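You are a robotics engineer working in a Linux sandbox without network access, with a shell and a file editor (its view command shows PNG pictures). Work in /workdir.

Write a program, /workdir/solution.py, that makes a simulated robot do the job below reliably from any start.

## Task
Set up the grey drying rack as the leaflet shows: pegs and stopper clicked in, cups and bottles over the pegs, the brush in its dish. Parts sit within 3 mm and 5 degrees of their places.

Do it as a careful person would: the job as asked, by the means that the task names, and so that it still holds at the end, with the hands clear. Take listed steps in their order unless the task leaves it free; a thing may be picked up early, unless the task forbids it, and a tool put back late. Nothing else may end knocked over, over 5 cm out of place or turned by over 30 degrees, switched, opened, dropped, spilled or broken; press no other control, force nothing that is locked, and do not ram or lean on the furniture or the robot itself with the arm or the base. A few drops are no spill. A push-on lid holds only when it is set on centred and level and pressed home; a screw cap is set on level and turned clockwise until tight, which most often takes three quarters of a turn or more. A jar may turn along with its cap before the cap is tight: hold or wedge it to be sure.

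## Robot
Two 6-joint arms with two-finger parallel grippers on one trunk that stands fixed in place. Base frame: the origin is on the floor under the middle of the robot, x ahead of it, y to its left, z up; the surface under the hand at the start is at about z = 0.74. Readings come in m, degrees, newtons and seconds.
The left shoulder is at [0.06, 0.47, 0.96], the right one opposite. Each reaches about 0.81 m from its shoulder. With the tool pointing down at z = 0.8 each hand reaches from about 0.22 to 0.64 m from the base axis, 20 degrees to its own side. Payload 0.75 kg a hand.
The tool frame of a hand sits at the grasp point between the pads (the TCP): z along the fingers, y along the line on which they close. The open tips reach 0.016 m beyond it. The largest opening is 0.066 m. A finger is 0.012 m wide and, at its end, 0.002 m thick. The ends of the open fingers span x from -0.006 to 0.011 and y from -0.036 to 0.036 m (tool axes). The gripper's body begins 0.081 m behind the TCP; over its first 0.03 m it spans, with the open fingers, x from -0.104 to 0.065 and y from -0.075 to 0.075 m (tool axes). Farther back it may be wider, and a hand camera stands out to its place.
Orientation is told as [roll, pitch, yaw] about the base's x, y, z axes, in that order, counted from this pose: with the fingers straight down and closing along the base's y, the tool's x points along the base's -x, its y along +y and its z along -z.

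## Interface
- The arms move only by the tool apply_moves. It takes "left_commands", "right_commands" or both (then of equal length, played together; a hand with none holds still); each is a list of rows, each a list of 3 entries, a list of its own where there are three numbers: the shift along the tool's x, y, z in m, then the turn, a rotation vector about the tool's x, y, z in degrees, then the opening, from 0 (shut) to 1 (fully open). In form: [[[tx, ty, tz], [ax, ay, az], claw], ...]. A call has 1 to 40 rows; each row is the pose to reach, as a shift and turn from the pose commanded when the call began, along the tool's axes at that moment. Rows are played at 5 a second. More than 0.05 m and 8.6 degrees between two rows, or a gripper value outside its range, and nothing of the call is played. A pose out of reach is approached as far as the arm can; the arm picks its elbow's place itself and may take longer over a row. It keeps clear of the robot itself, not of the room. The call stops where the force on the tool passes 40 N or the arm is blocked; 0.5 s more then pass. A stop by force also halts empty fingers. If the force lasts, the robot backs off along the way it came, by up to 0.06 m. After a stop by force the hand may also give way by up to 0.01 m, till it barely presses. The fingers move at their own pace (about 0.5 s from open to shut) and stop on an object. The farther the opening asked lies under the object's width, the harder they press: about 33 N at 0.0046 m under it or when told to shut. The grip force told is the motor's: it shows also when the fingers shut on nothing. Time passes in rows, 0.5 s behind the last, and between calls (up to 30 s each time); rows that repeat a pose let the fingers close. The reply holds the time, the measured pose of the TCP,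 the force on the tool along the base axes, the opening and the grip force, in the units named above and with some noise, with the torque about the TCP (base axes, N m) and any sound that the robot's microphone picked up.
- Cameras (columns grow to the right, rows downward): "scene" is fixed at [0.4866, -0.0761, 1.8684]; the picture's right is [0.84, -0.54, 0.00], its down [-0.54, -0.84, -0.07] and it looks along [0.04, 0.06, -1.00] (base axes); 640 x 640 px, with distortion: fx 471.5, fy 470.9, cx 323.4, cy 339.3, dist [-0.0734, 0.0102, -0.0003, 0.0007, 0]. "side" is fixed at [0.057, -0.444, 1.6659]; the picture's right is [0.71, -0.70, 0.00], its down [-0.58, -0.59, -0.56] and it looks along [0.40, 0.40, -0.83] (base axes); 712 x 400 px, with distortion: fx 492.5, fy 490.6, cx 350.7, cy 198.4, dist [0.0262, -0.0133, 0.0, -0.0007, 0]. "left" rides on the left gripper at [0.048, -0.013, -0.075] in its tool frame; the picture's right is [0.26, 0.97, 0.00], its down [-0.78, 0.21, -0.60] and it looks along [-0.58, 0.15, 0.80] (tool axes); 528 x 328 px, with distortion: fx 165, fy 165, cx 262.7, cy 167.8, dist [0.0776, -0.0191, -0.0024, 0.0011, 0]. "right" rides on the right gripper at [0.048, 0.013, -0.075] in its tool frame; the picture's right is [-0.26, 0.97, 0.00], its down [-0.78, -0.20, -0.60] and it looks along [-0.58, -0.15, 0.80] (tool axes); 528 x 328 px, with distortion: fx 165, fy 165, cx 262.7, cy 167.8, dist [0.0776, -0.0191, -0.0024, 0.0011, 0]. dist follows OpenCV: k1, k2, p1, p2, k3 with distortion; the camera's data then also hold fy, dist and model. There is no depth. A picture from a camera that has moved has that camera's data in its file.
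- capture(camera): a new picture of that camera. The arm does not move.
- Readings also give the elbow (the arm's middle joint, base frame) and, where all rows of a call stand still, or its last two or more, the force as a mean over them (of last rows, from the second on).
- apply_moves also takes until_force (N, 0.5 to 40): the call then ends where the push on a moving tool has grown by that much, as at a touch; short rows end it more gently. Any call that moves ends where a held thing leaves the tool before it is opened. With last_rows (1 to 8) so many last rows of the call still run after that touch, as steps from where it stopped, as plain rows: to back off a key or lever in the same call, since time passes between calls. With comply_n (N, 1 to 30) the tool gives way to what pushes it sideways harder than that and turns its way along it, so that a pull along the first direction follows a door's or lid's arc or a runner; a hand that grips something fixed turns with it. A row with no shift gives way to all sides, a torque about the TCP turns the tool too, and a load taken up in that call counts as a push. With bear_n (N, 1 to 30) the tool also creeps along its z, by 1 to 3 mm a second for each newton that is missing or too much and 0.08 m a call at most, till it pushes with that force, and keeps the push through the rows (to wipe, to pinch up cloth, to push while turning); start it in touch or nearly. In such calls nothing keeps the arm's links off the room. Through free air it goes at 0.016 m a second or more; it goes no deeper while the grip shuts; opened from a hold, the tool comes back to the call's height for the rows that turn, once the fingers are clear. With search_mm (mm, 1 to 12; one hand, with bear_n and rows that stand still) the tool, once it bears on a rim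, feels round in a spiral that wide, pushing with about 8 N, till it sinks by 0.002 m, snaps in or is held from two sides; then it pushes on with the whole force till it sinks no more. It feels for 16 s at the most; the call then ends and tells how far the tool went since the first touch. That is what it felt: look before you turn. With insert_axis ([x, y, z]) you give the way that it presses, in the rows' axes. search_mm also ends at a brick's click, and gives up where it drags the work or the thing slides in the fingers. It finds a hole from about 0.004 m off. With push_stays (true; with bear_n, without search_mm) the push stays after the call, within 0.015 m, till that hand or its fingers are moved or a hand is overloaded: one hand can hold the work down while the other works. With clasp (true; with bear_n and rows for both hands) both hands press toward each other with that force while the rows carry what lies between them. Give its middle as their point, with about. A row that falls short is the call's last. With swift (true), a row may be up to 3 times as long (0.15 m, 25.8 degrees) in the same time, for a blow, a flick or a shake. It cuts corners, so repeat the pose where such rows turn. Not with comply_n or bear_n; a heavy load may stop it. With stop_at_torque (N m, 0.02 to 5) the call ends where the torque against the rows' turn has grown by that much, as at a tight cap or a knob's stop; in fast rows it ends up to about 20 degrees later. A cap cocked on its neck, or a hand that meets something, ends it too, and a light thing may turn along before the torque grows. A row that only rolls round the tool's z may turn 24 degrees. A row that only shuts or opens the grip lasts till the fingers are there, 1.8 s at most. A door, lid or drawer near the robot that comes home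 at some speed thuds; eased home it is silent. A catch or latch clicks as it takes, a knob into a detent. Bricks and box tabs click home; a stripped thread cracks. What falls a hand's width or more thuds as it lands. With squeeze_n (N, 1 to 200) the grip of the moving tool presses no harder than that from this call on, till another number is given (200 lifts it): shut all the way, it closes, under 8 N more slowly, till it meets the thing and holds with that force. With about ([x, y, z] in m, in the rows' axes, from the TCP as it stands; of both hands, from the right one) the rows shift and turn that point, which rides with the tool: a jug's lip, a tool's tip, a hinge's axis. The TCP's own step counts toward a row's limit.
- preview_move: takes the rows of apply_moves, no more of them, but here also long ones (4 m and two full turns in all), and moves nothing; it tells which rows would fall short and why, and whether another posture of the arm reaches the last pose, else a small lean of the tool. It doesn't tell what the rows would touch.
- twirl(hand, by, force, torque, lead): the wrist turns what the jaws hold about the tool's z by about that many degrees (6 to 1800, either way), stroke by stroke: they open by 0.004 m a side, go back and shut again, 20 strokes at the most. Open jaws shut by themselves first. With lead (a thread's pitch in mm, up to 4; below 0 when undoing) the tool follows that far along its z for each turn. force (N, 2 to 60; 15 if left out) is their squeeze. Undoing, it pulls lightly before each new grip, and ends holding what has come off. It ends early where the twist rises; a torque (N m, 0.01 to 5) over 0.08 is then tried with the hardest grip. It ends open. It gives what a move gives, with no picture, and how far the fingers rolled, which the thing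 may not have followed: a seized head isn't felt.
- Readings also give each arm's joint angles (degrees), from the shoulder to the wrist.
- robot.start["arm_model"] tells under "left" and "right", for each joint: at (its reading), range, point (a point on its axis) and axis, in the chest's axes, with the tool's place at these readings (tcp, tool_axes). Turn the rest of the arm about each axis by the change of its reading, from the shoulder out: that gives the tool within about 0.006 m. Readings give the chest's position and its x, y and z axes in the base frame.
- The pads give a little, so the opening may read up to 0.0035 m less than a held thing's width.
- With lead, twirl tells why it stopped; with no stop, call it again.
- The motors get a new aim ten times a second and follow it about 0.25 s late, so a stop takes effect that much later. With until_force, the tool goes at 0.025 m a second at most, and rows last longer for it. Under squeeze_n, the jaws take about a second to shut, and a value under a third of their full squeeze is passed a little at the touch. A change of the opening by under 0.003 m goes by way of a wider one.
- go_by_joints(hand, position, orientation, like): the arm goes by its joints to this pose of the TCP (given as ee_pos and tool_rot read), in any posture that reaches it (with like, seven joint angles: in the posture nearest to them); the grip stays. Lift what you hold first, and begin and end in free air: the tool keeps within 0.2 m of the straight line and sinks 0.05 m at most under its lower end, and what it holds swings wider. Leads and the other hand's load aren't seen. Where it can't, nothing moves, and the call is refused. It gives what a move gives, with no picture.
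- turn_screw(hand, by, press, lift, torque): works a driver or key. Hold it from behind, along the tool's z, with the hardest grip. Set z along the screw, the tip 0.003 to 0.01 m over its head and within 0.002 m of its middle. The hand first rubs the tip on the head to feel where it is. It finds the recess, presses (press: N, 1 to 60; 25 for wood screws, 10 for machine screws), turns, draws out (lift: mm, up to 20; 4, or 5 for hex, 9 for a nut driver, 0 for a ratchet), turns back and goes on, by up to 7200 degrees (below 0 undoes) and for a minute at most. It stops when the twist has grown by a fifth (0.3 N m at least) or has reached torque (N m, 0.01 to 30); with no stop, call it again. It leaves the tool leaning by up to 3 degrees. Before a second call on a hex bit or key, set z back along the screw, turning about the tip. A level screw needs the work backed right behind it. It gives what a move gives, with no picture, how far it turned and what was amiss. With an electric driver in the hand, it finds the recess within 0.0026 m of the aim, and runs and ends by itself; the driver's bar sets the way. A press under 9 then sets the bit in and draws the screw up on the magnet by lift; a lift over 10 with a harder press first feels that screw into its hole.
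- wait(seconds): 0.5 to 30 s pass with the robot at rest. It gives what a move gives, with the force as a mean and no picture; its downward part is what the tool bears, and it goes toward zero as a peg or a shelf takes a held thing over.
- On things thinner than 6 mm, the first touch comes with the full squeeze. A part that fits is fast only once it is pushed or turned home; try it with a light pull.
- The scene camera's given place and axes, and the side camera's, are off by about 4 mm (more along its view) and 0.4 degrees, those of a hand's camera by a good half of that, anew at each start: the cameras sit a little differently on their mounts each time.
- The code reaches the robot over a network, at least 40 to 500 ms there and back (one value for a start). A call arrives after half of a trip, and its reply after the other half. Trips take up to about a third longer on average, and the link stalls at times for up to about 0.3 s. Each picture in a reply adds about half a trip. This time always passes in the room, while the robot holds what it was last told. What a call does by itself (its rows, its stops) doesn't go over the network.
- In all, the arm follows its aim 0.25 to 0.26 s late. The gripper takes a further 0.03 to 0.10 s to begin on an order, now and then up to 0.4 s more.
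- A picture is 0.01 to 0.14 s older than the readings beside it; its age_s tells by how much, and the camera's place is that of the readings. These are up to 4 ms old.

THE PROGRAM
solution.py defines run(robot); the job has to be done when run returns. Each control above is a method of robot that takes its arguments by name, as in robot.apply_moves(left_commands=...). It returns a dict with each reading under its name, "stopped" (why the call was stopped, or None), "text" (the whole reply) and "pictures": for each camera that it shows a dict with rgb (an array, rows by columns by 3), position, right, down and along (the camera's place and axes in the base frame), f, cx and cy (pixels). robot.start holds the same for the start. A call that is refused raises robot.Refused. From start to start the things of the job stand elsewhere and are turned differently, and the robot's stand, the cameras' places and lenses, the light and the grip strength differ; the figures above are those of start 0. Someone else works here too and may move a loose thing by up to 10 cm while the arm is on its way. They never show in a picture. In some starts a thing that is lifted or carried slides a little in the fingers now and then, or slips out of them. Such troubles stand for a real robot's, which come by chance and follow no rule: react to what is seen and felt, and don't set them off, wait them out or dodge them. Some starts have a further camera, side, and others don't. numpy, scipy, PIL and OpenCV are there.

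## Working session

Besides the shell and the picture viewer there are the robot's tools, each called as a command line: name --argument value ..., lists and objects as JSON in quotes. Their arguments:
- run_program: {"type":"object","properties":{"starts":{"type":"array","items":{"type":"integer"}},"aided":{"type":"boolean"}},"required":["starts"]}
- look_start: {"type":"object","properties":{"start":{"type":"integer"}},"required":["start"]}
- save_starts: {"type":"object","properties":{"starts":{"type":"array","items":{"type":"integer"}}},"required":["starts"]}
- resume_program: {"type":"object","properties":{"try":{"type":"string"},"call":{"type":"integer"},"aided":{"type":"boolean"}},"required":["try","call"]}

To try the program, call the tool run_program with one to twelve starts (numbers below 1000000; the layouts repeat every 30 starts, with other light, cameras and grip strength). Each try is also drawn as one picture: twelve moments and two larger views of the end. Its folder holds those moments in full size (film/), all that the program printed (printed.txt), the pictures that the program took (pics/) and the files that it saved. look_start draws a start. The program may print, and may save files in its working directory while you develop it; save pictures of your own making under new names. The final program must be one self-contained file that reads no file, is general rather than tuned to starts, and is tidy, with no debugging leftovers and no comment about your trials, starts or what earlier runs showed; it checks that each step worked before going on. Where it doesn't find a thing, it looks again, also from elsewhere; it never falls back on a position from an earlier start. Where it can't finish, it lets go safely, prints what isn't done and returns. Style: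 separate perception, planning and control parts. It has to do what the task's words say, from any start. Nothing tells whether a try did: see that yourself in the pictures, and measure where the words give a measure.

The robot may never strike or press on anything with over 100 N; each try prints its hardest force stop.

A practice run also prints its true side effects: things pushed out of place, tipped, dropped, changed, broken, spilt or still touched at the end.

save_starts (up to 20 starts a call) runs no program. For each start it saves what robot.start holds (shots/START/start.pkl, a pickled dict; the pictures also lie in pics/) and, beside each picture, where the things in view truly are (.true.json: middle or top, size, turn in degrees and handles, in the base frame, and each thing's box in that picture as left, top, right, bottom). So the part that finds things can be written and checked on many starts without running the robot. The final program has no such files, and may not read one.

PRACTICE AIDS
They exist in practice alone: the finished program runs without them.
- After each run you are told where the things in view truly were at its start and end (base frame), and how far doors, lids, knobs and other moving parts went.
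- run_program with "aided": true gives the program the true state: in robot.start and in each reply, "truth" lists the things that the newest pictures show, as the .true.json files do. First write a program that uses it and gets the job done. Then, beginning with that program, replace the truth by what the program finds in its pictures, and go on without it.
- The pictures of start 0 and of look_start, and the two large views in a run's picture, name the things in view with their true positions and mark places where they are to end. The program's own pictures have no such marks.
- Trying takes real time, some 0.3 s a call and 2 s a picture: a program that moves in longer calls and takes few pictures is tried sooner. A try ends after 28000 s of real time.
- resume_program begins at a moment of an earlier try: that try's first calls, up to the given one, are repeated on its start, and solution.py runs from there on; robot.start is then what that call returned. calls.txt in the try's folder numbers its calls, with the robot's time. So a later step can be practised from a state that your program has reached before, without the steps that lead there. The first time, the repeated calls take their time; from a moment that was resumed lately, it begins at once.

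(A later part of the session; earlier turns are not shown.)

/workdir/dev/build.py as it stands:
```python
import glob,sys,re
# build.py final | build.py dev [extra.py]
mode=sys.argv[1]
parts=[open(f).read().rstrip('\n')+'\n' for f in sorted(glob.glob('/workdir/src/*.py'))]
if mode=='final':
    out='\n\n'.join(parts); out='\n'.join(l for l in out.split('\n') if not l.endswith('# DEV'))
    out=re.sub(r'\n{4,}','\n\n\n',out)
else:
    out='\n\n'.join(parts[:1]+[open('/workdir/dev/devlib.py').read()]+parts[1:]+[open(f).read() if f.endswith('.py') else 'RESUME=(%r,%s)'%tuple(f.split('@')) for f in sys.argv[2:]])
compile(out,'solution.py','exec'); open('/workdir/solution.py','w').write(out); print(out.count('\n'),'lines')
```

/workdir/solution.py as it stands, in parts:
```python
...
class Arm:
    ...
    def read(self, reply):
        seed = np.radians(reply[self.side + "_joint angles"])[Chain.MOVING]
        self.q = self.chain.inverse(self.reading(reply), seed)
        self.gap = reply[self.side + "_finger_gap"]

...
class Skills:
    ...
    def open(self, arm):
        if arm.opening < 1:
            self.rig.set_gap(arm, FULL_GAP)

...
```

```bash
cd /workdir && cat src/45_skills.py
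```

```text
# ----------------------------------------------------------------------------
# Skills: single actions, each guided and checked by the cameras
# ----------------------------------------------------------------------------

class Trouble(Exception):
    """A step has not worked."""


class Load:
    """A part in a hand; grip is its pose in the tool's frame, and source the place it came from."""

    def __init__(self, plan, shape, grip, source):
        self.plan, self.arm, self.shape, self.grip, self.source = plan, plan.arm, shape, grip, source

    def tool_for(self, foot, azimuth):
        """The tool's pose that stands the part upright on a foot point."""
        R = tool_axes(azimuth, self.plan.tilt)
        R = rot_between(R @ self.grip.axis, UP) @ R
        return Pose(foot - R @ self.grip.p, R)

    def is_held(self):
        return self.arm.gap > 0.5 * self.shape.grip_width

    def points(self):
        return np.vstack([hand_points(self.arm.gap), self.grip.apply(solid_points(self.shape))])


class Skills:
    def __init__(self, rig, world):
        self.rig, self.world = rig, world
        self.load = None

    # --- moving about

    @staticmethod
    def rest_pose(arm):
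        return Pose([0.25, 0.42 * arm.sign, 0.98], tool_axes(0, 0))

    def move(self, arm, *waypoints, speed=FAST):
        stopped = self.rig.move(arm, *waypoints, speed=speed)
        if stopped:
            raise Trouble(f"the {arm.side} arm {stopped}")

    def travel(self, arm, goal):
        """Go to a pose over all that stands in the way, the other arm having made room."""
        for other in self.rig.arms:
            if other is not arm:
                self.park(other)
        self.cross(arm, goal)

    def cross(self, arm, goal):
        points = self.load.points() if self.load and self.load.arm is arm else hand_points(arm.gap)
        self.move(arm, *plan_route(arm, arm.pose, goal, points, TABLE_Z + 0.035, self.world.obstacles()))

    def park(self, arm):
        if np.linalg.norm(arm.pose.p - self.rest_pose(arm).p) > 0.04:
            self.cross(arm, self.rest_pose(arm))

    def open(self, arm):
        if arm.opening < 1:
            self.rig.set_gap(arm, FULL_GAP)

    # --- calibration

    def find_fingers(self, arm):
        """Measure where the camera sits on the hand, from the open fingers against the bare table."""
        self.open(arm)
        for y in (0.3, 0.2, 0.4):
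            self.travel(arm, Pose([0.27, y * arm.sign, 0.9], tool_axes(0, -10)))
            view = View(self.rig.picture(arm.side), arm.calibration.stated_mount)
            fit = fit_pose(view, lambda pose: finger_marks(view, pose, arm.gap), Pose(), [0.003] * 3 + [1e-5] * 3, 8, (5, 3, 2))
            note("fingers", mm(fit.pose.p), fit.support)  # DEV
            if fit.good(0.6):
                arm.calibration.mount = arm.calibration.stated_mount.shifted(-fit.pose.p)
                return

    def calibrate(self, arm):
        """Look at the bare rack from several sides, to learn where the arm truly is."""
        world, balances = self.world, []
        calibration = arm.calibration = arm.calibration.afresh()
        for x, y, z, azimuth, tilt in ((-0.12, 0.06, 0.88, 0, 0), (-0.09, 0.10, 0.86, -40, 5), (-0.14, 0.05, 0.84, 0, 30),
                                       (-0.06, 0.05, 0.86, -45, 35), (-0.20, -0.04, 0.83, -30, 25),
                                       (-0.07, 0.13, 0.85, -70, 20), (-0.22, 0.12, 0.82, -20, 20),
                                       (-0.04, 0.03, 0.81, -45, 45)):
            goal = Pose([world.rack.p[0] + x, y * arm.sign, z], tool_axes(azimuth * arm.sign, tilt))
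            self.travel(arm, within_reach(arm, goal))
            view = self.rig.hand_view(arm)
            if len(calibration.sightings) < 3:
                view.pose = aim_at_studs(view, world.rack.apply(np.c_[STUDS, np.full(len(STUDS), 0.007)])) or view.pose
            spread = [0.005] * 3 + [0.02] * 3
            fit = fit_pose(view, lambda pose: rack_marks(view, pose, world.on_rack(), ribs=False), world.rack, spread, 6, (4, 3))
            fit = fit_pose(view, lambda pose: rack_marks(view, pose, world.on_rack()), world.rack, spread, 0, (3, 2, 2), fit.pose)
            note("cal", arm.side, pstr(world.rack.step_to(fit.pose)), "%.2f" % fit.support, fit.count)  # DEV
            if fit.good(0.6, 80):
                calibration.learn(arm.q, view.pose, fit, world.rack, np.zeros(6))
                balances.append(grey_balance(view, fit.pose))
        self.park(arm)
        before = world.rack
        self.locate_rack()
        if np.linalg.norm(world.rack.p - before.p) > 0.003 or len(balances) < 5:
            raise Trouble(f"the {arm.side} hand's camera cannot make out the rack")
        world.rack = before
        self.rig.gains[arm.side] = np.median(balances, 0)

    def centre_on_arms(self):
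        """What both calibrations put down to the arms' bases is the scene camera's error: move it there."""
        shift = np.mean([arm.calibration.base for arm in self.rig.arms], 0) * [1, 1, 0]
        for arm in self.rig.arms:
            arm.calibration.base[:] -= shift
        self.rig.scene_shift -= shift
        self.world.rack = self.world.rack.shifted(-shift)

    # --- looking

    def locate_rack(self):
        """Find the rack afresh in a scene picture, which is handed back."""
        world, view = self.world, self.rig.scene_view()
        fits = [fit_rack(view, guess, world.on_rack(), 0.01, 3, ribs=False)
                for guess in (world.rack, find_rack(view, world.on_rack())) if guess]
        fit = max(fits, key=lambda fit: fit.support, default=Fit(None))
        note("rack located", [(mm(fit.pose.p), round(fit.pose.yaw, 1), round(fit.support, 2)) for fit in fits])  # DEV
        if not fit.good(0.5):
            raise Trouble("the rack cannot be made out")
        world.rack = lying_flat(fit.pose)
        return view

    def look_for(self, shape):
        """The loose parts of a kind; if none is seen, it looks again with the hands away, then from the hands."""
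        rig, world = self.rig, self.world
        world.survey(rig.scene_view())
        if not world.loose_of(shape):
            for arm in rig.arms:
                self.park(arm)
            world.survey(rig.scene_view())
        for arm in rig.arms:
            for x, y, azimuth, tilt in ((0.24, 0.36, 0, -10), (0.52, 0.36, 0, 10), (0.26, 0.1, -60, 0), (0.45, 0.13, -30, 15)):
                if not world.loose_of(shape):
                    self.travel(arm, within_reach(arm, Pose([x, y * arm.sign, 0.96], tool_axes(azimuth * arm.sign, tilt))))
                    world.survey(rig.hand_view(arm), adding=True)
        if not world.loose_of(shape):
            raise Trouble(f"the {shape.name} is not in sight")
        return world.loose_of(shape)

    def sight_rack(self, view, doubt, hiding=()):
        """Refine the rack's place from a hand's picture if it shows enough of it, some things hiding a part."""
        world = self.world
        cover = cover_of(view, world.loose_things() + list(hiding), 3)
        if sum(map(len, rack_marks(view, world.rack, world.on_rack(), cover))) < 60:
            note("rack out of sight")  # DEV
            return
        fit = fit_rack(view, world.rack, world.on_rack(), doubt, int(4 + 600 * doubt), cover)
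        note("rack seen", pstr(lying_flat(world.rack).step_to(fit.pose)), "%.2f" % fit.support, fit.count)  # DEV
        shot("rack", view, rack_marks(view, fit.pose, world.on_rack(), cover))  # DEV
        if not fit.good(0.5, 25):
            raise Trouble("the rack is not where it was")
        world.rack = fit.pose

    def sight_standing(self, arm, thing, doubt, search):
        """Refine a standing thing's place from a hand's picture; tell by how much it has changed."""
        view, shape = self.rig.hand_view(arm), thing.shape
        cover = cover_before(view, thing.pose, self.world.obstacles(thing))
        fit = fit_standing(view, shape, thing.pose, doubt, search, cover)
        note("take", shape.name, mm(fit.pose.p - thing.pose.p), "%.2f" % fit.support, fit.count)  # DEV
        shot("take", view, [solid_marks(view, shape, fit.pose, cover)])  # DEV
        if not fit.good(0.45, 20):
            raise Trouble(f"the {shape.name} is not where it was")
        change, thing.pose = np.linalg.norm(fit.pose.p - thing.pose.p), fit.pose
        return change

    def sight_load(self):
        """Measure how the held part sits in the fingers, where it may have slid; the picture is handed back."""
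        load = self.load
        arm, shape = load.arm, load.shape
        if not load.is_held():
            raise Trouble(f"the {shape.name} is not in the hand")
        view, tool = self.rig.hand_view(arm), arm.pose
        guess = tool @ load.grip
        cover = cover_before(view, guess, [item for item in self.world.obstacles() if item[0] in (DISH, RING)])
        fit = fit_solid(view, shape, guess, [0.0015, 0.0015, 0.002, 0.02, 0.02, 1e-4], 4, cover)
        if not fit.good(0.8, 20):
            slides = [tool.R @ [x, 0, z] for x in (0, -0.006, 0.006) for z in (0, -0.005, 0.005, 0.011)]
            slid = fit_solid(view, shape, guess, [0.003] * 3 + [0.08, 0.08, 1e-4], 6, cover, slides)
            fit = slid if slid.support > fit.support + 0.12 else fit
        note("held", pstr(guess.step_to(fit.pose)), "%.2f" % fit.support, fit.count, "gap", mm(arm.gap))  # DEV
        shot("held", view, [solid_marks(view, shape, fit.pose, cover)])  # DEV
        if fit.good(0.45, 20):
            load.grip = tool.inverse() @ fit.pose
        return view

    def inspect(self, thing, plan):
        """Measure a part that stands on the rack, from where a plan would grip it; give its fit on the rack."""
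        world, arm, shape = self.world, plan.arm, thing.shape
        post = backed_off(grasp_pose(shape, thing.pose.p, plan.put_azimuth, plan.tilt), stand_off(shape, plan.tilt))
        if np.linalg.norm(arm.pose.step_to(post) * [1, 1, 1, 0.1, 0.1, 0.1]) > 0.02:
            self.travel(arm, post)
        view, seat = self.rig.hand_view(arm), world.rack.inverse() @ thing.pose
        self.sight_rack(view, 0.003, [(shape, thing.pose.raised(0.003))])
        place = world.rack @ Pose(seat.p)
        cover = cover_before(view, place, world.obstacles(thing))
        fit = fit_solid(view, shape, place, [0.003, 0.003, 0.0003, 1e-4, 1e-4, 1e-4], 6, cover)
        askew = fit_solid(view, shape, place, [0.003, 0.003, 0.003, 0.06, 0.06, 1e-4], 8, cover, np.outer([0, 0.004, 0.008], UP))
        note("inspect", shape.name, pstr(place.step_to(fit.pose)), "%.2f" % fit.support, "| free", pstr(place.step_to(askew.pose)), "%.2f" % askew.support)  # DEV
        if askew.support > fit.support + 0.15:
            fit = askew
        shot("result", view, [solid_marks(view, shape, fit.pose, cover)])  # DEV
        thing.pose, fit.pose = fit.pose, world.rack.inverse() @ fit.pose
        return fit

    # --- taking and putting

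    def take(self, thing, plan):
        """Grip a standing thing."""
        rig, arm, shape = self.rig, plan.arm, thing.shape
        back = stand_off(shape, plan.tilt)

        def grasp():
            return grasp_pose(shape, thing.pose.p, plan.take_azimuth, plan.tilt)

        self.open(arm)
        self.travel(arm, backed_off(grasp(), back))
        if self.sight_standing(arm, thing, 0.01, 14) > 0.006:
            self.move(arm, backed_off(grasp(), back), speed=STEADY)
            self.sight_standing(arm, thing, 0.005, 8)
        play = (FULL_GAP - shape.grip_width) / 2
        rig.settle(arm, backed_off(grasp(), back), max(play / 4, 0.0015), 0.005)
        self.move(arm, backed_off(grasp(), 0.002), speed=SLOW)
        if self.sight_standing(arm, thing, 0.002, 5) > 0.005:
            raise Trouble(f"the {shape.name} has moved")
        rig.settle(arm, grasp(), 0.0014, 0.002, 3)
        note("at grasp", pstr(grasp().step_to(arm.pose)))  # DEV
        rig.set_gap(arm, 0.0)
        note("gap", mm(arm.gap), "expected", mm(shape.grip_width), pstr(grasp().step_to(arm.pose)))  # DEV
        if not -0.006 < arm.gap - shape.grip_width < 0.004:
            raise Trouble(f"the fingers have not closed on the {shape.name}")
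        grip = arm.pose.inverse() @ thing.pose
        grip.p[1] -= (grip.p + shape.grip_height * grip.axis)[1]
        self.world.loose.remove(thing)
        self.load = Load(plan, shape, grip, thing.pose.p)

    def lift_clear(self):
        """Lift the held part off the table, or clear of what it may stand over on the rack."""
        load = self.load
        foot = load.arm.pose.apply(load.grip.p)
        height = TRAY_Z + 0.02
        if self.world.over_rack(foot):
            height = TABLE_Z + RACK_FLOOR + WAY_IN[load.shape][0] + HOVER
        if foot[2] < height:
            self.move(load.arm, within_reach(load.arm, load.arm.pose.raised(height - foot[2])), speed=STEADY)

    def aim_at(self, seat, doubt):
        """Measure the held part against the rack; give the tool's pose that puts it on its seat."""
        load = self.load
        self.sight_rack(self.sight_load(), doubt, [(load.shape, load.arm.pose @ load.grip)])
        return load.tool_for(self.world.rack.apply(seat.p), load.plan.put_azimuth)

    def bring_over(self, seat):
        """Carry the held part over its seat and lower it until it is nearly there."""
        load = self.load
        arm, (lift, near) = load.arm, WAY_IN[load.shape]
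        self.travel(arm, load.tool_for(self.world.rack.apply(seat.p), load.plan.put_azimuth).raised(lift + HOVER))
        goal = self.aim_at(seat, 0.004)
        self.move(arm, Pose([*goal.p[:2], arm.pose.p[2]], goal.R), goal.raised(near), speed=2 * SLOW)

    def set_down(self, goal, across=0.0008):
        """Lower the held part until the tool is at goal, let go and draw back; the part is handed back."""
        rig, load = self.rig, self.load
        arm = load.arm
        rig.settle(arm, goal.raised(0.002), across, 0.0012)
        note("set down", pstr(goal.step_to(arm.pose)), force(arm))  # DEV
        if arm.pose.p[2] > goal.p[2] + 0.0015:
            rig.move(arm, goal.raised(0.0005), speed=SLOW, free=False)
            note("set down", pstr(goal.step_to(arm.pose)), force(arm))  # DEV
        if not load.is_held():
            raise Trouble(f"the {load.shape.name} is not in the hand")
        self.open(arm)
        note("released", pstr(goal.step_to(arm.pose)))  # DEV
        thing, self.load = Thing(load.shape, Pose(goal.apply(load.grip.p))), None
        self.world.loose.append(thing)
        self.move(arm, backed_off(arm.pose, stand_off(load.shape, load.plan.tilt)), speed=2 * SLOW)
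        return thing

    def put_on_table(self, foot, azimuth):
        load = self.load
        self.lift_clear()
        self.travel(load.arm, load.tool_for(foot, azimuth).raised(HOVER + 0.008))
        self.sight_load()
        self.set_down(load.tool_for(foot, azimuth), 0.004)

    def start_in(self, seat):
        """Push a held part that clicks in a little way onto its seat and let go; None if it does not go on."""
        rig, load = self.rig, self.load
        arm, started = load.arm, CLICK[load.shape][0]
        goal = self.aim_at(seat, 0.002)
        rig.settle(arm, goal.raised(WAY_IN[load.shape][1]), 0.001, 0.003)
        for depth in (0.0025, 0.0055, 0.0085):
            rig.bear_down(arm, goal.raised(started - depth), goal.p[2] + started)
            note("started", pstr(goal.step_to(arm.pose)), force(arm))  # DEV
            if not load.is_held():
                raise Trouble(f"the {load.shape.name} is not in the hand")
            if arm.pose.p[2] < goal.p[2] + started:
                rig.set_gap(arm, load.shape.grip_width + 0.009)
                thing, self.load = Thing(load.shape, self.world.rack @ seat), None
                self.world.loose.append(thing)
                return thing
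        self.move(arm, goal.raised(WAY_IN[load.shape][1] + 0.003), speed=SLOW)
        return None

    def press_home(self, shape, foot, plan, offset):
        """Press a started part in with the fingertips, on its flange or its top; give how high they stopped."""
        rig, arm, (started, ledge, gap) = self.rig, plan.arm, CLICK[shape]
        R = tool_axes(plan.put_azimuth, plan.tilt)
        home = Pose(foot + offset + ledge * UP - R @ TIP_CORNER, R)
        if arm.opening == 1:
            rig.set_gap(arm, shape.grip_width + 0.009)
        rig.settle(arm, home.raised(started + 0.005), 0.002, 0.003)
        rig.set_gap(arm, gap)
        bias = np.zeros(3)
        for depth in (-0.003, 0.002, 0.007, 0.011, 0.015, 0.019, 0.023):
            stopped = rig.bear_down(arm, home.raised(-depth).shifted(bias), min(arm.pose.p[2], home.p[2] + 0.007))
            miss = home.step_to(arm.pose)
            note("press", mm(depth), mm(bias), pstr(miss), force(arm), mm(arm.gap))  # DEV
            if stopped or rig.clicked or np.hypot(*miss[:2]) > 0.005 or miss[2] < -0.003:
                break
            bias[:2] -= 0.5 * miss[:2]
        rig.move(arm, home.raised(0.008), speed=2 * SLOW)
        self.open(arm)
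        self.move(arm, backed_off(grasp_pose(shape, foot, plan.put_azimuth, plan.tilt), stand_off(shape, plan.tilt)), speed=STEADY)
        return miss[2]

    # --- sliding the rack

    def draw_rack(self, goal):
        """Pinch the middle of the front rim and draw the rack to goal."""
        rig, world, arm = self.rig, self.world, self.rig.left

        def pinch(rack):
            R = tool_axes(rack.yaw - 90, 10)
            return Pose(rack.apply([0.002 - RACK_HALF[0], 0, 0.0015]) - R @ TIP_MIDDLE, R)

        rig.set_gap(arm, 0.02)
        self.travel(arm, pinch(world.rack).raised(0.025))
        self.sight_rack(rig.hand_view(arm), 0.004)
        rig.settle(arm, pinch(world.rack).raised(0.009), 0.003, 0.003)
        rig.settle(arm, pinch(world.rack), 0.003, 0.001)
        rig.set_gap(arm, 0.0)
        note("pinched", pstr(pinch(world.rack).step_to(arm.pose)), force(arm), mm(arm.gap))  # DEV
        lead = np.zeros(3)
        for _ in range(5):
            if arm.gap < 0.002:
                break
            rig.move(arm, pinch(goal).shifted(lead), speed=0.05, free=False)
            miss = (arm.pose.p - pinch(goal).p) * [1, 1, 0]
            note("draw", pstr(pinch(goal).step_to(arm.pose)), force(arm), mm(arm.gap))  # DEV
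            if np.linalg.norm(miss) < 0.005:
                break
            lead = np.clip(lead - 0.9 * miss, -0.06, 0.06)
        rig.move(arm, arm.pose, speed=SLOW, free=False)
        rig.set_gap(arm, 0.014)
        self.move(arm, arm.pose.raised(0.04), speed=STEADY)
        self.open(arm)
        self.park(arm)
        self.locate_rack()

    def push_rack(self, goal):
        """Push the rack to goal, with both shut hands against its front wall."""
        rig, world = self.rig, self.world

        def against(arm, rack, gap=0.0):
            y, azimuth, finger = (0.079, -45, 0.0105) if arm is rig.left else (-0.115, 75, 0.008)
            R = tool_axes(azimuth, 0)
            return Pose(rack.apply([-RACK_HALF[0] - finger - gap, y, -0.007]) - R @ TIP_MIDDLE, R)

        for arm in rig.arms:
            rig.set_gap(arm, 0.0)
            self.cross(arm, against(arm, world.rack, 0.007).raised(0.03))
            rig.settle(arm, against(arm, world.rack, 0.007), 0.003, 0.002)
        leads = {arm: np.zeros(3) for arm in rig.arms}
        count = 1 + int(np.linalg.norm(goal.p - world.rack.p) / 0.03)
        for rack in between(world.rack, goal, np.arange(count + 1) / count) + [goal]:
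            rig.move_together({arm: [against(arm, rack).shifted(leads[arm])] for arm in rig.arms}, SLOW, False)
            for arm in rig.arms:
                miss = arm.pose.p - against(arm, rack).p
                note("push", arm.side, mm(leads[arm]), pstr(against(arm, rack).step_to(arm.pose)), force(arm))  # DEV
                leads[arm] = np.clip(leads[arm] - 0.7 * miss, [-0.06, -0.04, -0.01], [0.06, 0.04, 0.01])
        rig.move_together({arm: [arm.pose.shifted([-0.02, 0, 0]), arm.pose.shifted([-0.04, 0.03 * arm.sign, 0.06])]
                           for arm in rig.arms}, STEADY)
        world.rack = goal
        for arm in rig.arms:
            self.park(arm)
        self.locate_rack()
```

```bash
cd /workdir && cat > dev/names.py <<'E'
import ast,builtins,sys,symtable,re
src=open('/workdir/solution.py').read()
top=symtable.symtable(src,'s','exec'); g={s.get_name() for s in top.get_symbols() if s.is_assigned() or s.is_imported() or s.is_namespace()}
def walk(t):
    for s in t.get_symbols():
        if s.is_referenced() and s.is_global() and s.get_name() not in g and not hasattr(builtins,s.get_name()): print('undefined',s.get_name(),'in',t.get_name())
    for c in t.get_children(): walk(c)
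walk(top)
tree=ast.parse(src)
defs={n.name for n in ast.walk(tree) if isinstance(n,(ast.FunctionDef,ast.ClassDef))}|g
for d in sorted(defs):
    if len(re.findall(r'\b%s\b'%d,src))<2 and not d.startswith('__'): print('unused',d)
stored={n.attr for n in ast.walk(tree) if isinstance(n,ast.Attribute) and isinstance(n.ctx,ast.Store)}|defs|{t.id for c in ast.walk(tree) if isinstance(c,ast.ClassDef) for a in c.body if isinstance(a,ast.Assign) for t in a.targets if isinstance(t,ast.Name)}
own=('self','rig','world','skills','arm','load','plan','view','thing','fit','shape','job')
for n in ast.walk(tree):
    if isinstance(n,ast.Attribute):
        b=n.value; nm=b.id if isinstance(b,ast.Name) else b.attr if isinstance(b,ast.Attribute) else ''
        if nm in own and n.attr not in stored: print('attr?',nm,n.attr,n.lineno)
print('long lines',[i+1 for i,l in enumerate(src.split('\n')) if len(l)>130][:20])
E
python dev/build.py final && python dev/names.py && grep -n "def do" -A12 solution.py; python dev/build.py dev && python dev/names.py | grep -v long
```

```text
1879 lines
unused on_plane
long lines [1607]
1687:    def do(self):
1688-        self.get_ready()
1689-        for shape in (DISH, BRUSH):
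1690-            self.persist(self.ferry, shape)
1691-
1692-        self.assemble()
1693-        self.check_all()
1694-        self.persist(self.return_rack)
1695-
1696-    # --- when things go wrong
1697-
1698-    def persist(self, step, *arguments):
1699-        """Do a step, clearing up and trying again if it goes wrong."""
1997 lines
unused on_plane
unused persistent_id
unused persistent_load
unused record
unused restore
unused time
```

run_program --starts '[0,3,6,9,10,11,12,13]' --aided true

```text
start 0: the program ran to its end; ended at 1621 s after 838 calls; force stops 4, the hardest at 40 N; side effects: none; picture: runs/012_start0/film.png
truly, at the start (base frame, m): grey drying rack middle [0.534, 0.021, 0.753], turned -90.0 degrees; yellow espresso cup middle [0.463, -0.351, 0.772], turned -88.0 degrees; blue espresso cup middle [0.467, -0.434, 0.772], turned -88.0 degrees; orange espresso cup middle [0.46, -0.268, 0.772], turned -88.0 degrees; orange espresso cup middle [0.546, -0.265, 0.772], turned -88.0 degrees; yellow espresso cup middle [0.549, -0.348, 0.772], turned -88.0 degrees; blue espresso cup middle [0.553, -0.431, 0.772], turned -88.0 degrees; pink drinking bottle middle [0.674, -0.403, 0.814], turned -88.0 degrees; purple drinking bottle middle [0.669, -0.283, 0.814], turned -88.0 degrees; white brush dish middle [0.588, 0.264, 0.756], turned -92.0 degrees; round pot brush middle [0.588, 0.409, 0.777], turned -92.0 degrees; short white peg middle [0.438, 0.422, 0.766], turned -92.0 degrees; short white peg middle [0.436, 0.344, 0.766], turned -92.0 degrees; short white peg middle [0.433, 0.266, 0.766], turned -92.0 degrees; short white peg middle [0.51, 0.42, 0.766], turned -92.0 degrees; short white peg middle [0.508, 0.342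, 0.766], turned -92.0 degrees
truly, at the end (base frame, m): grey drying rack middle [0.567, 0.028, 0.753], turned -92.0 degrees; yellow espresso cup middle [0.566, 0.146, 0.782], turned -31.0 degrees; blue espresso cup middle [0.565, 0.065, 0.782], turned -42.0 degrees; orange espresso cup middle [0.561, -0.016, 0.782], turned -72.0 degrees; orange espresso cup middle [0.485, 0.151, 0.782], turned -96.0 degrees; yellow espresso cup middle [0.482, 0.069, 0.782], turned -14.0 degrees; blue espresso cup middle [0.48, -0.013, 0.782], turned -45.0 degrees; pink drinking bottle middle [0.651, 0.141, 0.824], turned -26.0 degrees; purple drinking bottle middle [0.648, 0.04, 0.824], turned -61.0 degrees; white brush dish middle [0.637, -0.09, 0.766], turned -164.0 degrees; round pot brush middle [0.635, -0.091, 0.791], turned -179.0 degrees; short white peg middle [0.566, 0.066, 0.777], turned -152.0 degrees; short white peg middle [0.481, -0.013, 0.776], turned -144.0 degrees; short white peg middle [0.563, -0.016, 0.776], turned -127.0 degrees; short white peg middle [0.488, 0.151, 0.776], turned -146.0 degrees; short white peg middle [0.57, 0.148, 0.776], turned -129.0 degrees
trouble: the rack is not where it was
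trouble: the rack is not where it was
trouble: the rack is not where it was
trouble: the rack is not where it was
trouble: the brush does not sit right
trouble: the brush does not sit right

start 3: the program ran to its end; ended at 1304 s after 735 calls; force stops 2, the hardest at 40 N; side effects: none; picture: runs/012_start3/film.png
truly, at the start (base frame, m): grey drying rack middle [0.533, 0.004, 0.753], turned -88.0 degrees; yellow espresso cup middle [0.421, -0.313, 0.772], turned -92.0 degrees; blue espresso cup middle [0.418, -0.395, 0.772], turned -92.0 degrees; orange espresso cup middle [0.424, -0.23, 0.772], turned -92.0 degrees; orange espresso cup middle [0.51, -0.233, 0.772], turned -92.0 degrees; yellow espresso cup middle [0.507, -0.316, 0.772], turned -92.0 degrees; blue espresso cup middle [0.503, -0.399, 0.772], turned -92.0 degrees; pink drinking bottle middle [0.626, -0.381, 0.814], turned -92.0 degrees; purple drinking bottle middle [0.631, -0.261, 0.814], turned -92.0 degrees; white brush dish middle [0.612, 0.301, 0.756], turned -93.0 degrees; round pot brush middle [0.614, 0.446, 0.777], turned -93.0 degrees; short white peg middle [0.465, 0.461, 0.766], turned -93.0 degrees; short white peg middle [0.461, 0.384, 0.766], turned -93.0 degrees; short white peg middle [0.457, 0.306, 0.766], turned -93.0 degrees; short white peg middle [0.537, 0.458, 0.766], turned -93.0 degrees; short white peg middle [0.533, 0.38, 0.766], turned -93.0 degrees
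truly, at the end (base frame, m): grey drying rack middle [0.567, 0.021, 0.753], turned -87.0 degrees; yellow espresso cup middle [0.555, 0.141, 0.782], turned -84.0 degrees; blue espresso cup middle [0.561, 0.058, 0.782], turned -46.0 degrees; orange espresso cup middle [0.565, -0.024, 0.782], turned -76.0 degrees; orange espresso cup middle [0.473, 0.135, 0.782], turned -66.0 degrees; yellow espresso cup middle [0.477, 0.054, 0.782], turned -80.0 degrees; blue espresso cup middle [0.483, -0.028, 0.782], turned -44.0 degrees; pink drinking bottle middle [0.639, 0.14, 0.824], turned -30.0 degrees; purple drinking bottle middle [0.647, 0.039, 0.824], turned -63.0 degrees; white brush dish middle [0.647, -0.09, 0.766], turned -164.0 degrees; round pot brush middle [0.645, -0.089, 0.791], turned -178.0 degrees; short white peg middle [0.563, 0.059, 0.776], turned -145.0 degrees; short white peg middle [0.486, -0.028, 0.776], turned -160.0 degrees; short white peg middle [0.567, -0.023, 0.776], turned -128.0 degrees; short white peg middle [0.477, 0.136, 0.776], turned -149.0 degrees; short white peg middle [0.558, 0.141, 0.777], turned -131.0 degrees
trouble: the yellow cup does not sit right
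trouble: the rack is not back in its place
trouble: the rack is not back in its place
trouble: the rack is not back in its place
trouble: the rack is not back in its place
trouble: the rack is not back in its place
trouble: the rack is not back in its place
Stopped, because the rack is not back in its place.
Not done: putting the rack back

start 6: the program ran to its end; ended at 1222 s after 746 calls; force stops 14, the hardest at 40 N; side effects: none; picture: runs/012_start6/film.png
truly, at the start (base frame, m): grey drying rack middle [0.525, 0.012, 0.753], turned -95.0 degrees; yellow espresso cup middle [0.43, -0.313, 0.772], turned -90.0 degrees; blue espresso cup middle [0.431, -0.396, 0.772], turned -90.0 degrees; orange espresso cup middle [0.429, -0.23, 0.772], turned -90.0 degrees; orange espresso cup middle [0.515, -0.23, 0.772], turned -90.0 degrees; yellow espresso cup middle [0.516, -0.313, 0.772], turned -90.0 degrees; blue espresso cup middle [0.517, -0.396, 0.772], turned -90.0 degrees; pink drinking bottle middle [0.638, -0.372, 0.814], turned -90.0 degrees; purple drinking bottle middle [0.637, -0.252, 0.814], turned -90.0 degrees; white brush dish middle [0.59, 0.257, 0.756], turned -90.0 degrees; round pot brush middle [0.585, 0.402, 0.777], turned -90.0 degrees; short white peg middle [0.435, 0.41, 0.766], turned -90.0 degrees; short white peg middle [0.435, 0.332, 0.766], turned -90.0 degrees; short white peg middle [0.435, 0.254, 0.766], turned -90.0 degrees; short white peg middle [0.507, 0.41, 0.766], turned -90.0 degrees; short white peg middle [0.507, 0.332, 0.766], turned -90.0 degrees
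truly, at the end (base frame, m): grey drying rack middle [0.554, 0.035, 0.753], turned -88.0 degrees; yellow espresso cup middle [0.544, 0.155, 0.782], turned -85.0 degrees; blue espresso cup middle [0.547, 0.071, 0.782], turned -45.0 degrees; orange espresso cup middle [0.549, -0.01, 0.782], turned -73.0 degrees; orange espresso cup middle [0.462, 0.15, 0.782], turned -81.0 degrees; yellow espresso cup middle [0.466, 0.069, 0.782], turned -90.0 degrees; blue espresso cup middle [0.467, -0.011, 0.782], turned -42.0 degrees; pink drinking bottle middle [0.629, 0.151, 0.824], turned -29.0 degrees; purple drinking bottle middle [0.634, 0.053, 0.824], turned -61.0 degrees; white brush dish middle [0.631, -0.078, 0.766], turned -156.0 degrees; round pot brush middle [0.629, -0.079, 0.791], turned -174.0 degrees; short white peg middle [0.551, 0.072, 0.776], turned -136.0 degrees; short white peg middle [0.471, -0.012, 0.776], turned -136.0 degrees; short white peg middle [0.553, -0.009, 0.776], turned -119.0 degrees; short white peg middle [0.466, 0.152, 0.776], turned -143.0 degrees; short white peg middle [0.548, 0.155, 0.776], turned -123.0 degrees
trouble: the dish is not where it was
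trouble: the right arm has stopped (stopped in row 8 (right hand): the held thing left the tool; the commanded pose is now the measured one)
trouble: the rack is not back in its place
trouble: the rack is not back in its place

start 9: the program ran to its end; ended at 1634 s after 943 calls; force stops 4, the hardest at 40 N; side effects: none; picture: runs/012_start9/film.png
truly, at the start (base frame, m): grey drying rack middle [0.574, -0.005, 0.753], turned -90.0 degrees; yellow espresso cup middle [0.448, -0.347, 0.772], turned -91.0 degrees; blue espresso cup middle [0.446, -0.43, 0.772], turned -91.0 degrees; orange espresso cup middle [0.449, -0.264, 0.772], turned -91.0 degrees; orange espresso cup middle [0.535, -0.266, 0.772], turned -91.0 degrees; yellow espresso cup middle [0.533, -0.349, 0.772], turned -91.0 degrees; blue espresso cup middle [0.532, -0.432, 0.772], turned -91.0 degrees; pink drinking bottle middle [0.655, -0.411, 0.814], turned -91.0 degrees; purple drinking bottle middle [0.656, -0.291, 0.814], turned -91.0 degrees; white brush dish middle [0.59, 0.298, 0.756], turned -93.0 degrees; round pot brush middle [0.592, 0.443, 0.777], turned -93.0 degrees; short white peg middle [0.443, 0.459, 0.766], turned -93.0 degrees; short white peg middle [0.439, 0.381, 0.766], turned -93.0 degrees; short white peg middle [0.435, 0.304, 0.766], turned -93.0 degrees; short white peg middle [0.515, 0.456, 0.766], turned -93.0 degrees; short white peg middle [0.511, 0.378, 0.766], turned -93.0 degrees
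truly, at the end (base frame, m): grey drying rack middle [0.577, 0.005, 0.753], turned -85.0 degrees; yellow espresso cup middle [0.561, 0.124, 0.782], turned -94.0 degrees; blue espresso cup middle [0.569, 0.042, 0.782], turned -37.0 degrees; orange espresso cup middle [0.576, -0.04, 0.782], turned -65.0 degrees; orange espresso cup middle [0.481, 0.118, 0.782], turned -88.0 degrees; yellow espresso cup middle [0.488, 0.035, 0.782], turned -68.0 degrees; blue espresso cup middle [0.495, -0.046, 0.782], turned -34.0 degrees; pink drinking bottle middle [0.647, 0.128, 0.824], turned -22.0 degrees; purple drinking bottle middle [0.656, 0.026, 0.824], turned -55.0 degrees; white brush dish middle [0.661, -0.104, 0.766], turned 104.0 degrees; round pot brush middle [0.658, -0.104, 0.791], turned -172.0 degrees; short white peg middle [0.572, 0.043, 0.776], turned -142.0 degrees; short white peg middle [0.497, -0.046, 0.776], turned -143.0 degrees; short white peg middle [0.578, -0.038, 0.777], turned -126.0 degrees; short white peg middle [0.483, 0.118, 0.776], turned -145.0 degrees; short white peg middle [0.565, 0.125, 0.776], turned -124.0 degrees
trouble: the dish is not where it was
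trouble: the stopper does not go on
trouble: the stopper does not go on
trouble: the stopper does not go on
trouble: the stopper does not go on
trouble: the stopper does not go on

start 10: the program ran to its end; ended at 931 s after 538 calls; force stops 0; side effects: none; picture: runs/012_start10/film.png
truly, at the start (base frame, m): grey drying rack middle [0.533, 0.0, 0.753], turned -93.0 degrees; yellow espresso cup middle [0.45, -0.358, 0.772], turned -90.0 degrees; blue espresso cup middle [0.45, -0.441, 0.772], turned -90.0 degrees; orange espresso cup middle [0.449, -0.275, 0.772], turned -90.0 degrees; orange espresso cup middle [0.535, -0.275, 0.772], turned -90.0 degrees; yellow espresso cup middle [0.536, -0.358, 0.772], turned -90.0 degrees; blue espresso cup middle [0.536, -0.441, 0.772], turned -90.0 degrees; pink drinking bottle middle [0.658, -0.417, 0.814], turned -90.0 degrees; purple drinking bottle middle [0.658, -0.297, 0.814], turned -90.0 degrees; white brush dish middle [0.59, 0.257, 0.756], turned -90.0 degrees; round pot brush middle [0.585, 0.402, 0.777], turned -90.0 degrees; short white peg middle [0.435, 0.41, 0.766], turned -90.0 degrees; short white peg middle [0.435, 0.332, 0.766], turned -90.0 degrees; short white peg middle [0.435, 0.254, 0.766], turned -90.0 degrees; short white peg middle [0.507, 0.41, 0.766], turned -90.0 degrees; short white peg middle [0.507, 0.332, 0.766], turned -90.0 degrees
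truly, at the end (base frame, m): grey drying rack middle [0.394, 0.004, 0.753], turned -86.0 degrees; yellow espresso cup middle [0.384, 0.123, 0.782], turned -29.0 degrees; blue espresso cup middle [0.389, 0.041, 0.782], turned -36.0 degrees; orange espresso cup middle [0.394, -0.042, 0.782], turned -63.0 degrees; orange espresso cup middle [0.52, -0.244, 0.778], turned -93.0 degrees; yellow espresso cup middle [0.536, -0.358, 0.772], turned -90.0 degrees; blue espresso cup middle [0.536, -0.441, 0.772], turned -90.0 degrees; pink drinking bottle middle [0.658, -0.417, 0.814], turned -90.0 degrees; purple drinking bottle middle [0.658, -0.297, 0.814], turned -90.0 degrees; white brush dish middle [0.476, -0.106, 0.766], turned -154.0 degrees; round pot brush middle [0.315, -0.389, 0.773], turned 164.0 degrees; short white peg middle [0.389, 0.041, 0.776], turned -134.0 degrees; short white peg middle [0.312, -0.045, 0.777], turned -134.0 degrees; short white peg middle [0.394, -0.04, 0.777], turned -117.0 degrees; short white peg middle [0.303, 0.118, 0.776], turned -138.0 degrees; short white peg middle [0.384, 0.123, 0.776], turned -120.0 degrees
trouble: the rack is not where it was
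trouble: the rack is not where it was
trouble: the right arm has stopped (stopped in row 12 (right hand): the held thing left the tool; the commanded pose is now the measured one)
trouble: the orange cup is not where it was
trouble: the orange cup is not where it was
trouble: the orange cup is not where it was
Stopped, because the orange cup is not where it was.
Not done: orange cup, yellow cup, blue cup, brush, pink bottle, purple bottle

start 11: the program ran to its end; ended at 1182 s after 614 calls; force stops 2, the hardest at 40 N; side effects: none; picture: runs/012_start11/film.png
truly, at the start (base frame, m): grey drying rack middle [0.522, 0.008, 0.753], turned -90.0 degrees; yellow espresso cup middle [0.416, -0.32, 0.772], turned -91.0 degrees; blue espresso cup middle [0.414, -0.403, 0.772], turned -91.0 degrees; orange espresso cup middle [0.418, -0.237, 0.772], turned -91.0 degrees; orange espresso cup middle [0.504, -0.239, 0.772], turned -91.0 degrees; yellow espresso cup middle [0.502, -0.322, 0.772], turned -91.0 degrees; blue espresso cup middle [0.5, -0.405, 0.772], turned -91.0 degrees; pink drinking bottle middle [0.623, -0.384, 0.814], turned -91.0 degrees; purple drinking bottle middle [0.625, -0.264, 0.814], turned -91.0 degrees; white brush dish middle [0.616, 0.3, 0.756], turned -86.0 degrees; round pot brush middle [0.602, 0.444, 0.777], turned -86.0 degrees; short white peg middle [0.451, 0.443, 0.766], turned -86.0 degrees; short white peg middle [0.456, 0.365, 0.766], turned -86.0 degrees; short white peg middle [0.461, 0.287, 0.766], turned -86.0 degrees; short white peg middle [0.523, 0.447, 0.766], turned -86.0 degrees; short white peg middle [0.528, 0.369, 0.766], turned -86.0 degrees
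truly, at the end (base frame, m): grey drying rack middle [0.5, 0.013, 0.753], turned -87.0 degrees; yellow espresso cup middle [0.489, 0.133, 0.782], turned -83.0 degrees; blue espresso cup middle [0.495, 0.05, 0.782], turned -45.0 degrees; orange espresso cup middle [0.499, -0.031, 0.782], turned -74.0 degrees; orange espresso cup middle [0.408, 0.127, 0.782], turned -82.0 degrees; yellow espresso cup middle [0.413, 0.046, 0.782], turned -76.0 degrees; blue espresso cup middle [0.417, -0.036, 0.782], turned -42.0 degrees; pink drinking bottle middle [0.574, 0.132, 0.824], turned -30.0 degrees; purple drinking bottle middle [0.58, 0.032, 0.824], turned -62.0 degrees; white brush dish middle [0.58, -0.098, 0.766], turned -156.0 degrees; round pot brush middle [0.578, -0.098, 0.791], turned -173.0 degrees; short white peg middle [0.5, -0.03, 0.777], turned -141.0 degrees; short white peg middle [0.419, -0.035, 0.776], turned -130.0 degrees; short white peg middle [0.496, 0.051, 0.777], turned -121.0 degrees; short white peg middle [0.414, 0.047, 0.776], turned -143.0 degrees; short white peg middle [0.492, 0.133, 0.776], turned -123.0 degrees

start 12: the program ran to its end; ended at 1035 s after 663 calls; force stops 8, the hardest at 40 N; side effects: none; picture: runs/012_start12/film.png
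truly, at the start (base frame, m): grey drying rack middle [0.537, 0.009, 0.753], turned -85.0 degrees; yellow espresso cup middle [0.42, -0.314, 0.772], turned -90.0 degrees; blue espresso cup middle [0.42, -0.397, 0.772], turned -90.0 degrees; orange espresso cup middle [0.419, -0.231, 0.772], turned -90.0 degrees; orange espresso cup middle [0.505, -0.231, 0.772], turned -90.0 degrees; yellow espresso cup middle [0.506, -0.314, 0.772], turned -90.0 degrees; blue espresso cup middle [0.506, -0.397, 0.772], turned -90.0 degrees; pink drinking bottle middle [0.628, -0.374, 0.814], turned -90.0 degrees; purple drinking bottle middle [0.628, -0.254, 0.814], turned -90.0 degrees; white brush dish middle [0.59, 0.257, 0.756], turned -90.0 degrees; round pot brush middle [0.585, 0.402, 0.777], turned -90.0 degrees; short white peg middle [0.435, 0.41, 0.766], turned -90.0 degrees; short white peg middle [0.435, 0.332, 0.766], turned -90.0 degrees; short white peg middle [0.435, 0.254, 0.766], turned -90.0 degrees; short white peg middle [0.507, 0.41, 0.766], turned -90.0 degrees; short white peg middle [0.507, 0.332, 0.766], turned -90.0 degrees
truly, at the end (base frame, m): grey drying rack middle [0.534, 0.012, 0.753], turned -86.0 degrees; yellow espresso cup middle [0.522, 0.132, 0.782], turned -82.0 degrees; blue espresso cup middle [0.528, 0.05, 0.782], turned -44.0 degrees; orange espresso cup middle [0.533, -0.033, 0.782], turned -72.0 degrees; orange espresso cup middle [0.44, 0.125, 0.782], turned -65.0 degrees; yellow espresso cup middle [0.446, 0.045, 0.782], turned -75.0 degrees; blue espresso cup middle [0.453, -0.038, 0.782], turned -41.0 degrees; pink drinking bottle middle [0.606, 0.132, 0.824], turned -29.0 degrees; purple drinking bottle middle [0.613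, 0.033, 0.824], turned -61.0 degrees; white brush dish middle [0.616, -0.097, 0.766], turned -154.0 degrees; round pot brush middle [0.614, -0.098, 0.791], turned -170.0 degrees; short white peg middle [0.453, -0.037, 0.777], turned -147.0 degrees; short white peg middle [0.529, 0.051, 0.777], turned -124.0 degrees; short white peg middle [0.535, -0.032, 0.776], turned -118.0 degrees; short white peg middle [0.448, 0.045, 0.776], turned -143.0 degrees; short white peg middle [0.442, 0.126, 0.776], turned -113.0 degrees
trouble: the rack is not back in its place

start 13: the program ran to its end; ended at 1058 s after 648 calls; force stops 3, the hardest at 40 N; side effects: none; picture: runs/012_start13/film.png
truly, at the start (base frame, m): grey drying rack middle [0.558, 0.001, 0.753], turned -89.0 degrees; yellow espresso cup middle [0.419, -0.337, 0.772], turned -91.0 degrees; blue espresso cup middle [0.418, -0.42, 0.772], turned -91.0 degrees; orange espresso cup middle [0.421, -0.254, 0.772], turned -91.0 degrees; orange espresso cup middle [0.507, -0.255, 0.772], turned -91.0 degrees; yellow espresso cup middle [0.505, -0.338, 0.772], turned -91.0 degrees; blue espresso cup middle [0.504, -0.421, 0.772], turned -91.0 degrees; pink drinking bottle middle [0.626, -0.401, 0.814], turned -91.0 degrees; purple drinking bottle middle [0.628, -0.281, 0.814], turned -91.0 degrees; white brush dish middle [0.627, 0.294, 0.756], turned -89.0 degrees; round pot brush middle [0.62, 0.439, 0.777], turned -89.0 degrees; short white peg middle [0.47, 0.445, 0.766], turned -89.0 degrees; short white peg middle [0.471, 0.367, 0.766], turned -89.0 degrees; short white peg middle [0.472, 0.289, 0.766], turned -89.0 degrees; short white peg middle [0.542, 0.446, 0.766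], turned -89.0 degrees; short white peg middle [0.543, 0.368, 0.766], turned -89.0 degrees
truly, at the end (base frame, m): grey drying rack middle [0.565, 0.005, 0.753], turned -86.0 degrees; yellow espresso cup middle [0.552, 0.125, 0.782], turned -99.0 degrees; blue espresso cup middle [0.558, 0.043, 0.782], turned -41.0 degrees; orange espresso cup middle [0.564, -0.04, 0.782], turned -71.0 degrees; orange espresso cup middle [0.471, 0.118, 0.782], turned -78.0 degrees; yellow espresso cup middle [0.475, 0.038, 0.782], turned -73.0 degrees; blue espresso cup middle [0.483, -0.045, 0.782], turned -38.0 degrees; pink drinking bottle middle [0.637, 0.126, 0.824], turned -25.0 degrees; purple drinking bottle middle [0.645, 0.026, 0.824], turned -59.0 degrees; white brush dish middle [0.647, -0.104, 0.766], turned -157.0 degrees; round pot brush middle [0.644, -0.104, 0.791], turned -172.0 degrees; short white peg middle [0.566, -0.038, 0.777], turned -143.0 degrees; short white peg middle [0.484, -0.044, 0.776], turned -146.0 degrees; short white peg middle [0.56, 0.044, 0.777], turned -118.0 degrees; short white peg middle [0.478, 0.037, 0.776], turned -149.0 degrees; short white peg middle [0.554, 0.125, 0.776], turned -121.0 degrees
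```

```bash
cd /workdir && for s in 0 3 6 9 10 11 12 13; do echo "== $s"; grep -E "TRUTH|TROUBLE" runs/012_start$s/log.txt | cut -c1-330; done
```

```text
== 0
 460  872.5 TROUBLE the rack is not where it was
 481  919.3 TROUBLE the rack is not where it was
 504  968.8 TROUBLE the rack is not where it was
 542 1040.4 TROUBLE the rack is not where it was
 725 1384.9 TRUTH assembled rack [388.9   4. ] 4.9 | yel[ 0.2 -1.3] blu[0.3 0.4] ora[0.3 0.1] ora[1.  0.6] yel[-1.   0.5] blu[-0.  -0.9] pin[0.2 0.5] pur[0.7 0.1] whi[ 1.5 -0.7] rou[1.6 0.3]
 769 1472.2 TROUBLE the brush does not sit right
 804 1527.6 TROUBLE the brush does not sit right
 816 1559.1 TRUTH checked rack [388.9   4. ] 4.9 | yel[ 0.2 -1.3] blu[0.3 0.4] ora[0.3 0.1] ora[1.  0.6] yel[-1.   0.5] blu[-0.  -0.9] pin[0.2 0.5] pur[0.7 0.1] whi[1.6 0.3] rou[ 0.4 -1.7]
 838 1618.9 TRUTH returned rack [567.7  27.8] -2.4 | yel[-3.6 -2. ] blu[-1.2 -0.9] ora[-1.8 -0. ] ora[-2.7 -0.3] yel[-2.3 -0.4] blu[-0.9 -0.4] pin[-2.5  1.6] pur[-1.2  0.6] whi[1.2 0.2] rou[-0.7 -0.9]
== 3
 566  945.0 TRUTH assembled rack [382.8   4.4] 4.7 | yel[ 1.  -0.8] blu[ 0.3 -0.1] ora[ 0.4 -1.3] ora[-1.3 -0.9] yel[-1.  -0.2] blu[ 0.2 -0.6] pin[ 0.9 -0.8] pur[-0.4 -1. ] whi[0.9 0.1] rou[2. 1.]
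 598  986.5 TROUBLE the yellow cup does not sit right
 626 1060.5 TRUTH checked rack [382.8   4.4] 4.7 | yel[-0.8  1.3] blu[ 0.3 -0.1] ora[ 0.4 -1.3] ora[-1.3 -0.9] yel[-1.  -0.2] blu[ 0.2 -0.6] pin[ 0.9 -0.8] pur[-0.4 -1. ] whi[0.9 0.1] rou[2. 1.]
 647 1108.2 TROUBLE the rack is not back in its place
 664 1146.3 TROUBLE the rack is not back in its place
 681 1184.8 TROUBLE the rack is not back in its place
 698 1223.2 TROUBLE the rack is not back in its place
 715 1261.4 TROUBLE the rack is not back in its place
 732 1300.2 TROUBLE the rack is not back in its place
== 6
  61  109.4 TROUBLE the dish is not where it was
 381  610.3 TROUBLE the right arm has stopped (stopped in row 8 (right hand): the held thing left the tool; the commanded pose is now the measured one)
 661 1017.5 TRUTH assembled rack [391.6   7.3] 3.9 | yel[0.6 0.2] blu[-1.1 -0.9] ora[-0.6 -0.1] ora[-0.7 -1.1] yel[-0.2 -0.4] blu[-0.7  1.5] pin[-0.6 -1.5] pur[-0.3  1.2] whi[0.7 0.4] rou[-1.4 -0.5]
 686 1084.4 TRUTH checked rack [391.6   7.3] 3.9 | yel[0.6 0.2] blu[-1.1 -0.9] ora[-0.6 -0.1] ora[-0.7 -1.1] yel[-0.2 -0.4] blu[-0.7  1.5] pin[-0.6 -1.5] pur[-0.3  1.2] whi[0.7 0.4] rou[-1.4 -0.5]
 707 1130.4 TROUBLE the rack is not back in its place
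 726 1172.8 TROUBLE the rack is not back in its place
 746 1220.9 TRUTH returned rack [554.6  34.8] 1.7 | yel[-3.9  0.5] blu[-3.5 -1.5] ora[-4.  -0.6] ora[-4.1 -2. ] yel[-2.5 -1.1] blu[-4.   0.9] pin[-3.1 -1.1] pur[-1.1  0.8] whi[-0.1 -0. ] rou[-2.1 -1. ]
== 9
  65  121.5 TROUBLE the dish is not where it was
 387  669.4 TROUBLE the stopper does not go on
 432  744.1 TROUBLE the stopper does not go on
 474  816.3 TROUBLE the stopper does not go on
 512  884.5 TROUBLE the stopper does not go on
 558  963.2 TROUBLE the stopper does not go on
 897 1511.7 TRUTH assembled rack [387.1   2.7] 3.2 | yel[-1.4 -0.3] blu[-0.  -1.5] ora[-0.6 -1.6] ora[0.5 0.2] yel[-0.1 -0.9] blu[-0.7 -1. ] pin[0.6 0.9] pur[-0.2 -1.2] whi[ 1.6 -0.1] rou[ 1.6 -0.1]
 922 1580.5 TRUTH checked rack [387.1   2.7] 3.2 | yel[-1.4 -0.3] blu[-0.  -1.5] ora[-0.6 -1.6] ora[0.5 0.2] yel[-0.1 -0.9] blu[-0.7 -1. ] pin[0.6 0.9] pur[-0.2 -1.2] whi[ 1.6 -0.1] rou[ 1.6 -0.1]
 943 1633.1 TRUTH returned rack [577.7   5.4] 4.7 | yel[-3.8 -0.4] blu[-2.6 -0.8] ora[-2.4 -1.1] ora[-2.   0.2] yel[-1.9 -1.1] blu[-1.7 -0.4] pin[-1.8  1.4] pur[-1.3 -1. ] whi[ 1.  -0.9] rou[-2.  -0.7]
== 10
 472  799.9 TROUBLE the rack is not where it was
 496  847.2 TROUBLE the rack is not where it was
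 516  886.9 TROUBLE the right arm has stopped (stopped in row 12 (right hand): the held thing left the tool; the commanded pose is now the measured one)
 523  900.4 TROUBLE the orange cup is not where it was
 529  912.4 TROUBLE the orange cup is not where it was
 535  924.2 TROUBLE the orange cup is not where it was
== 11
 558 1047.6 TRUTH assembled rack [397.9   8.7] 4.4 | yel[-0.8  1. ] blu[-0.1 -0.3] ora[-0.3 -0.5] ora[-0.1 -0.8] yel[-0.3 -0.1] blu[-0.6 -1.3] pin[-0.  -0.5] pur[-0.6  0.3] whi[1.5 0.3] rou[ 1.5 -0.7]
 596 1133.9 TRUTH checked rack [397.9   8.7] 4.4 | yel[-0.8  1. ] blu[-0.1 -0.3] ora[-0.3 -0.5] ora[-0.1 -0.8] yel[-0.3 -0.1] blu[-0.6 -1.3] pin[-0.  -0.5] pur[-0.6  0.3] whi[1.5 0.3] rou[-0.4  0.5]
 614 1180.0 TRUTH returned rack [500.9  13.4] 2.9 | yel[-2.7  0.1] blu[-1.  -1.1] ora[-1.2 -0.2] ora[-1.9 -1.8] yel[-1.1 -0.9] blu[-1.3 -1. ] pin[-1.9 -0.3] pur[-1.  -0.5] whi[ 0.3 -0.3] rou[-1.7 -0.2]
== 12
 583  864.5 TRUTH assembled rack [387.1   1.2] 4.5 | yel[ 0.3 -0.6] blu[0.9 0.1] ora[ 0.2 -2.1] ora[-0.1 -2.1] yel[-0.4 -0.3] blu[ 1.1 -0.7] pin[ 0.1 -1.2] pur[ 0.3 -0.5] whi[2.1 0.6] rou[ 3.  -0.5]
 622  943.3 TRUTH checked rack [387.1   1.2] 4.5 | yel[ 0.3 -0.6] blu[0.9 0.1] ora[ 0.2 -2.1] ora[-0.1 -2.1] yel[-0.4 -0.3] blu[ 1.1 -0.7] pin[ 0.1 -1.2] pur[ 0.3 -0.5] whi[2.1 0.6] rou[-1.1 -1.2]
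 641  986.6 TROUBLE the rack is not back in its place
 663 1034.2 TRUTH returned rack [534.8  12.5] 3.8 | yel[-1.7  0.1] blu[-1.2 -0.1] ora[-1.8 -1.2] ora[-2.  -1.4] yel[-1.4  0.4] blu[ 0.  -0.9] pin[-1.9 -0.5] pur[-1.6  0.3] whi[0.7 0.4] rou[-1.3 -0.5]
== 13
 586  922.4 TRUTH assembled rack [398.6   4.7] 4.2 | yel[ 0.1 -0.2] blu[-0.8 -0.3] ora[ 0.1 -1.6] ora[-0.1 -0.2] yel[-1.   0.6] blu[-0.  -0.7] pin[ 2.  -0.4] pur[ 0.7 -0.6] whi[ 0.3 -0.3] rou[ 0.3 -0.3]
 628 1008.4 TRUTH checked rack [398.6   4.7] 4.2 | yel[ 0.1 -0.2] blu[-0.8 -0.3] ora[ 0.1 -1.6] ora[-0.1 -0.2] yel[-1.   0.6] blu[-0.  -0.7] pin[ 1.  -0.4] pur[ 0.7 -0.6] whi[ 0.3 -0.3] rou[ 0.3 -0.3]
 648 1057.5 TRUTH returned rack [565.6   5.7] 4.2 | yel[-1.9 -0. ] blu[-1.8 -0.3] ora[-1.9 -1.5] ora[-1.2 -1.1] yel[-3.   0.8] blu[-1.  -0.6] pin[-1.  -0.2] pur[-0.3 -0.5] whi[ 0.3 -0.3] rou[-2.7 -0.1]
```

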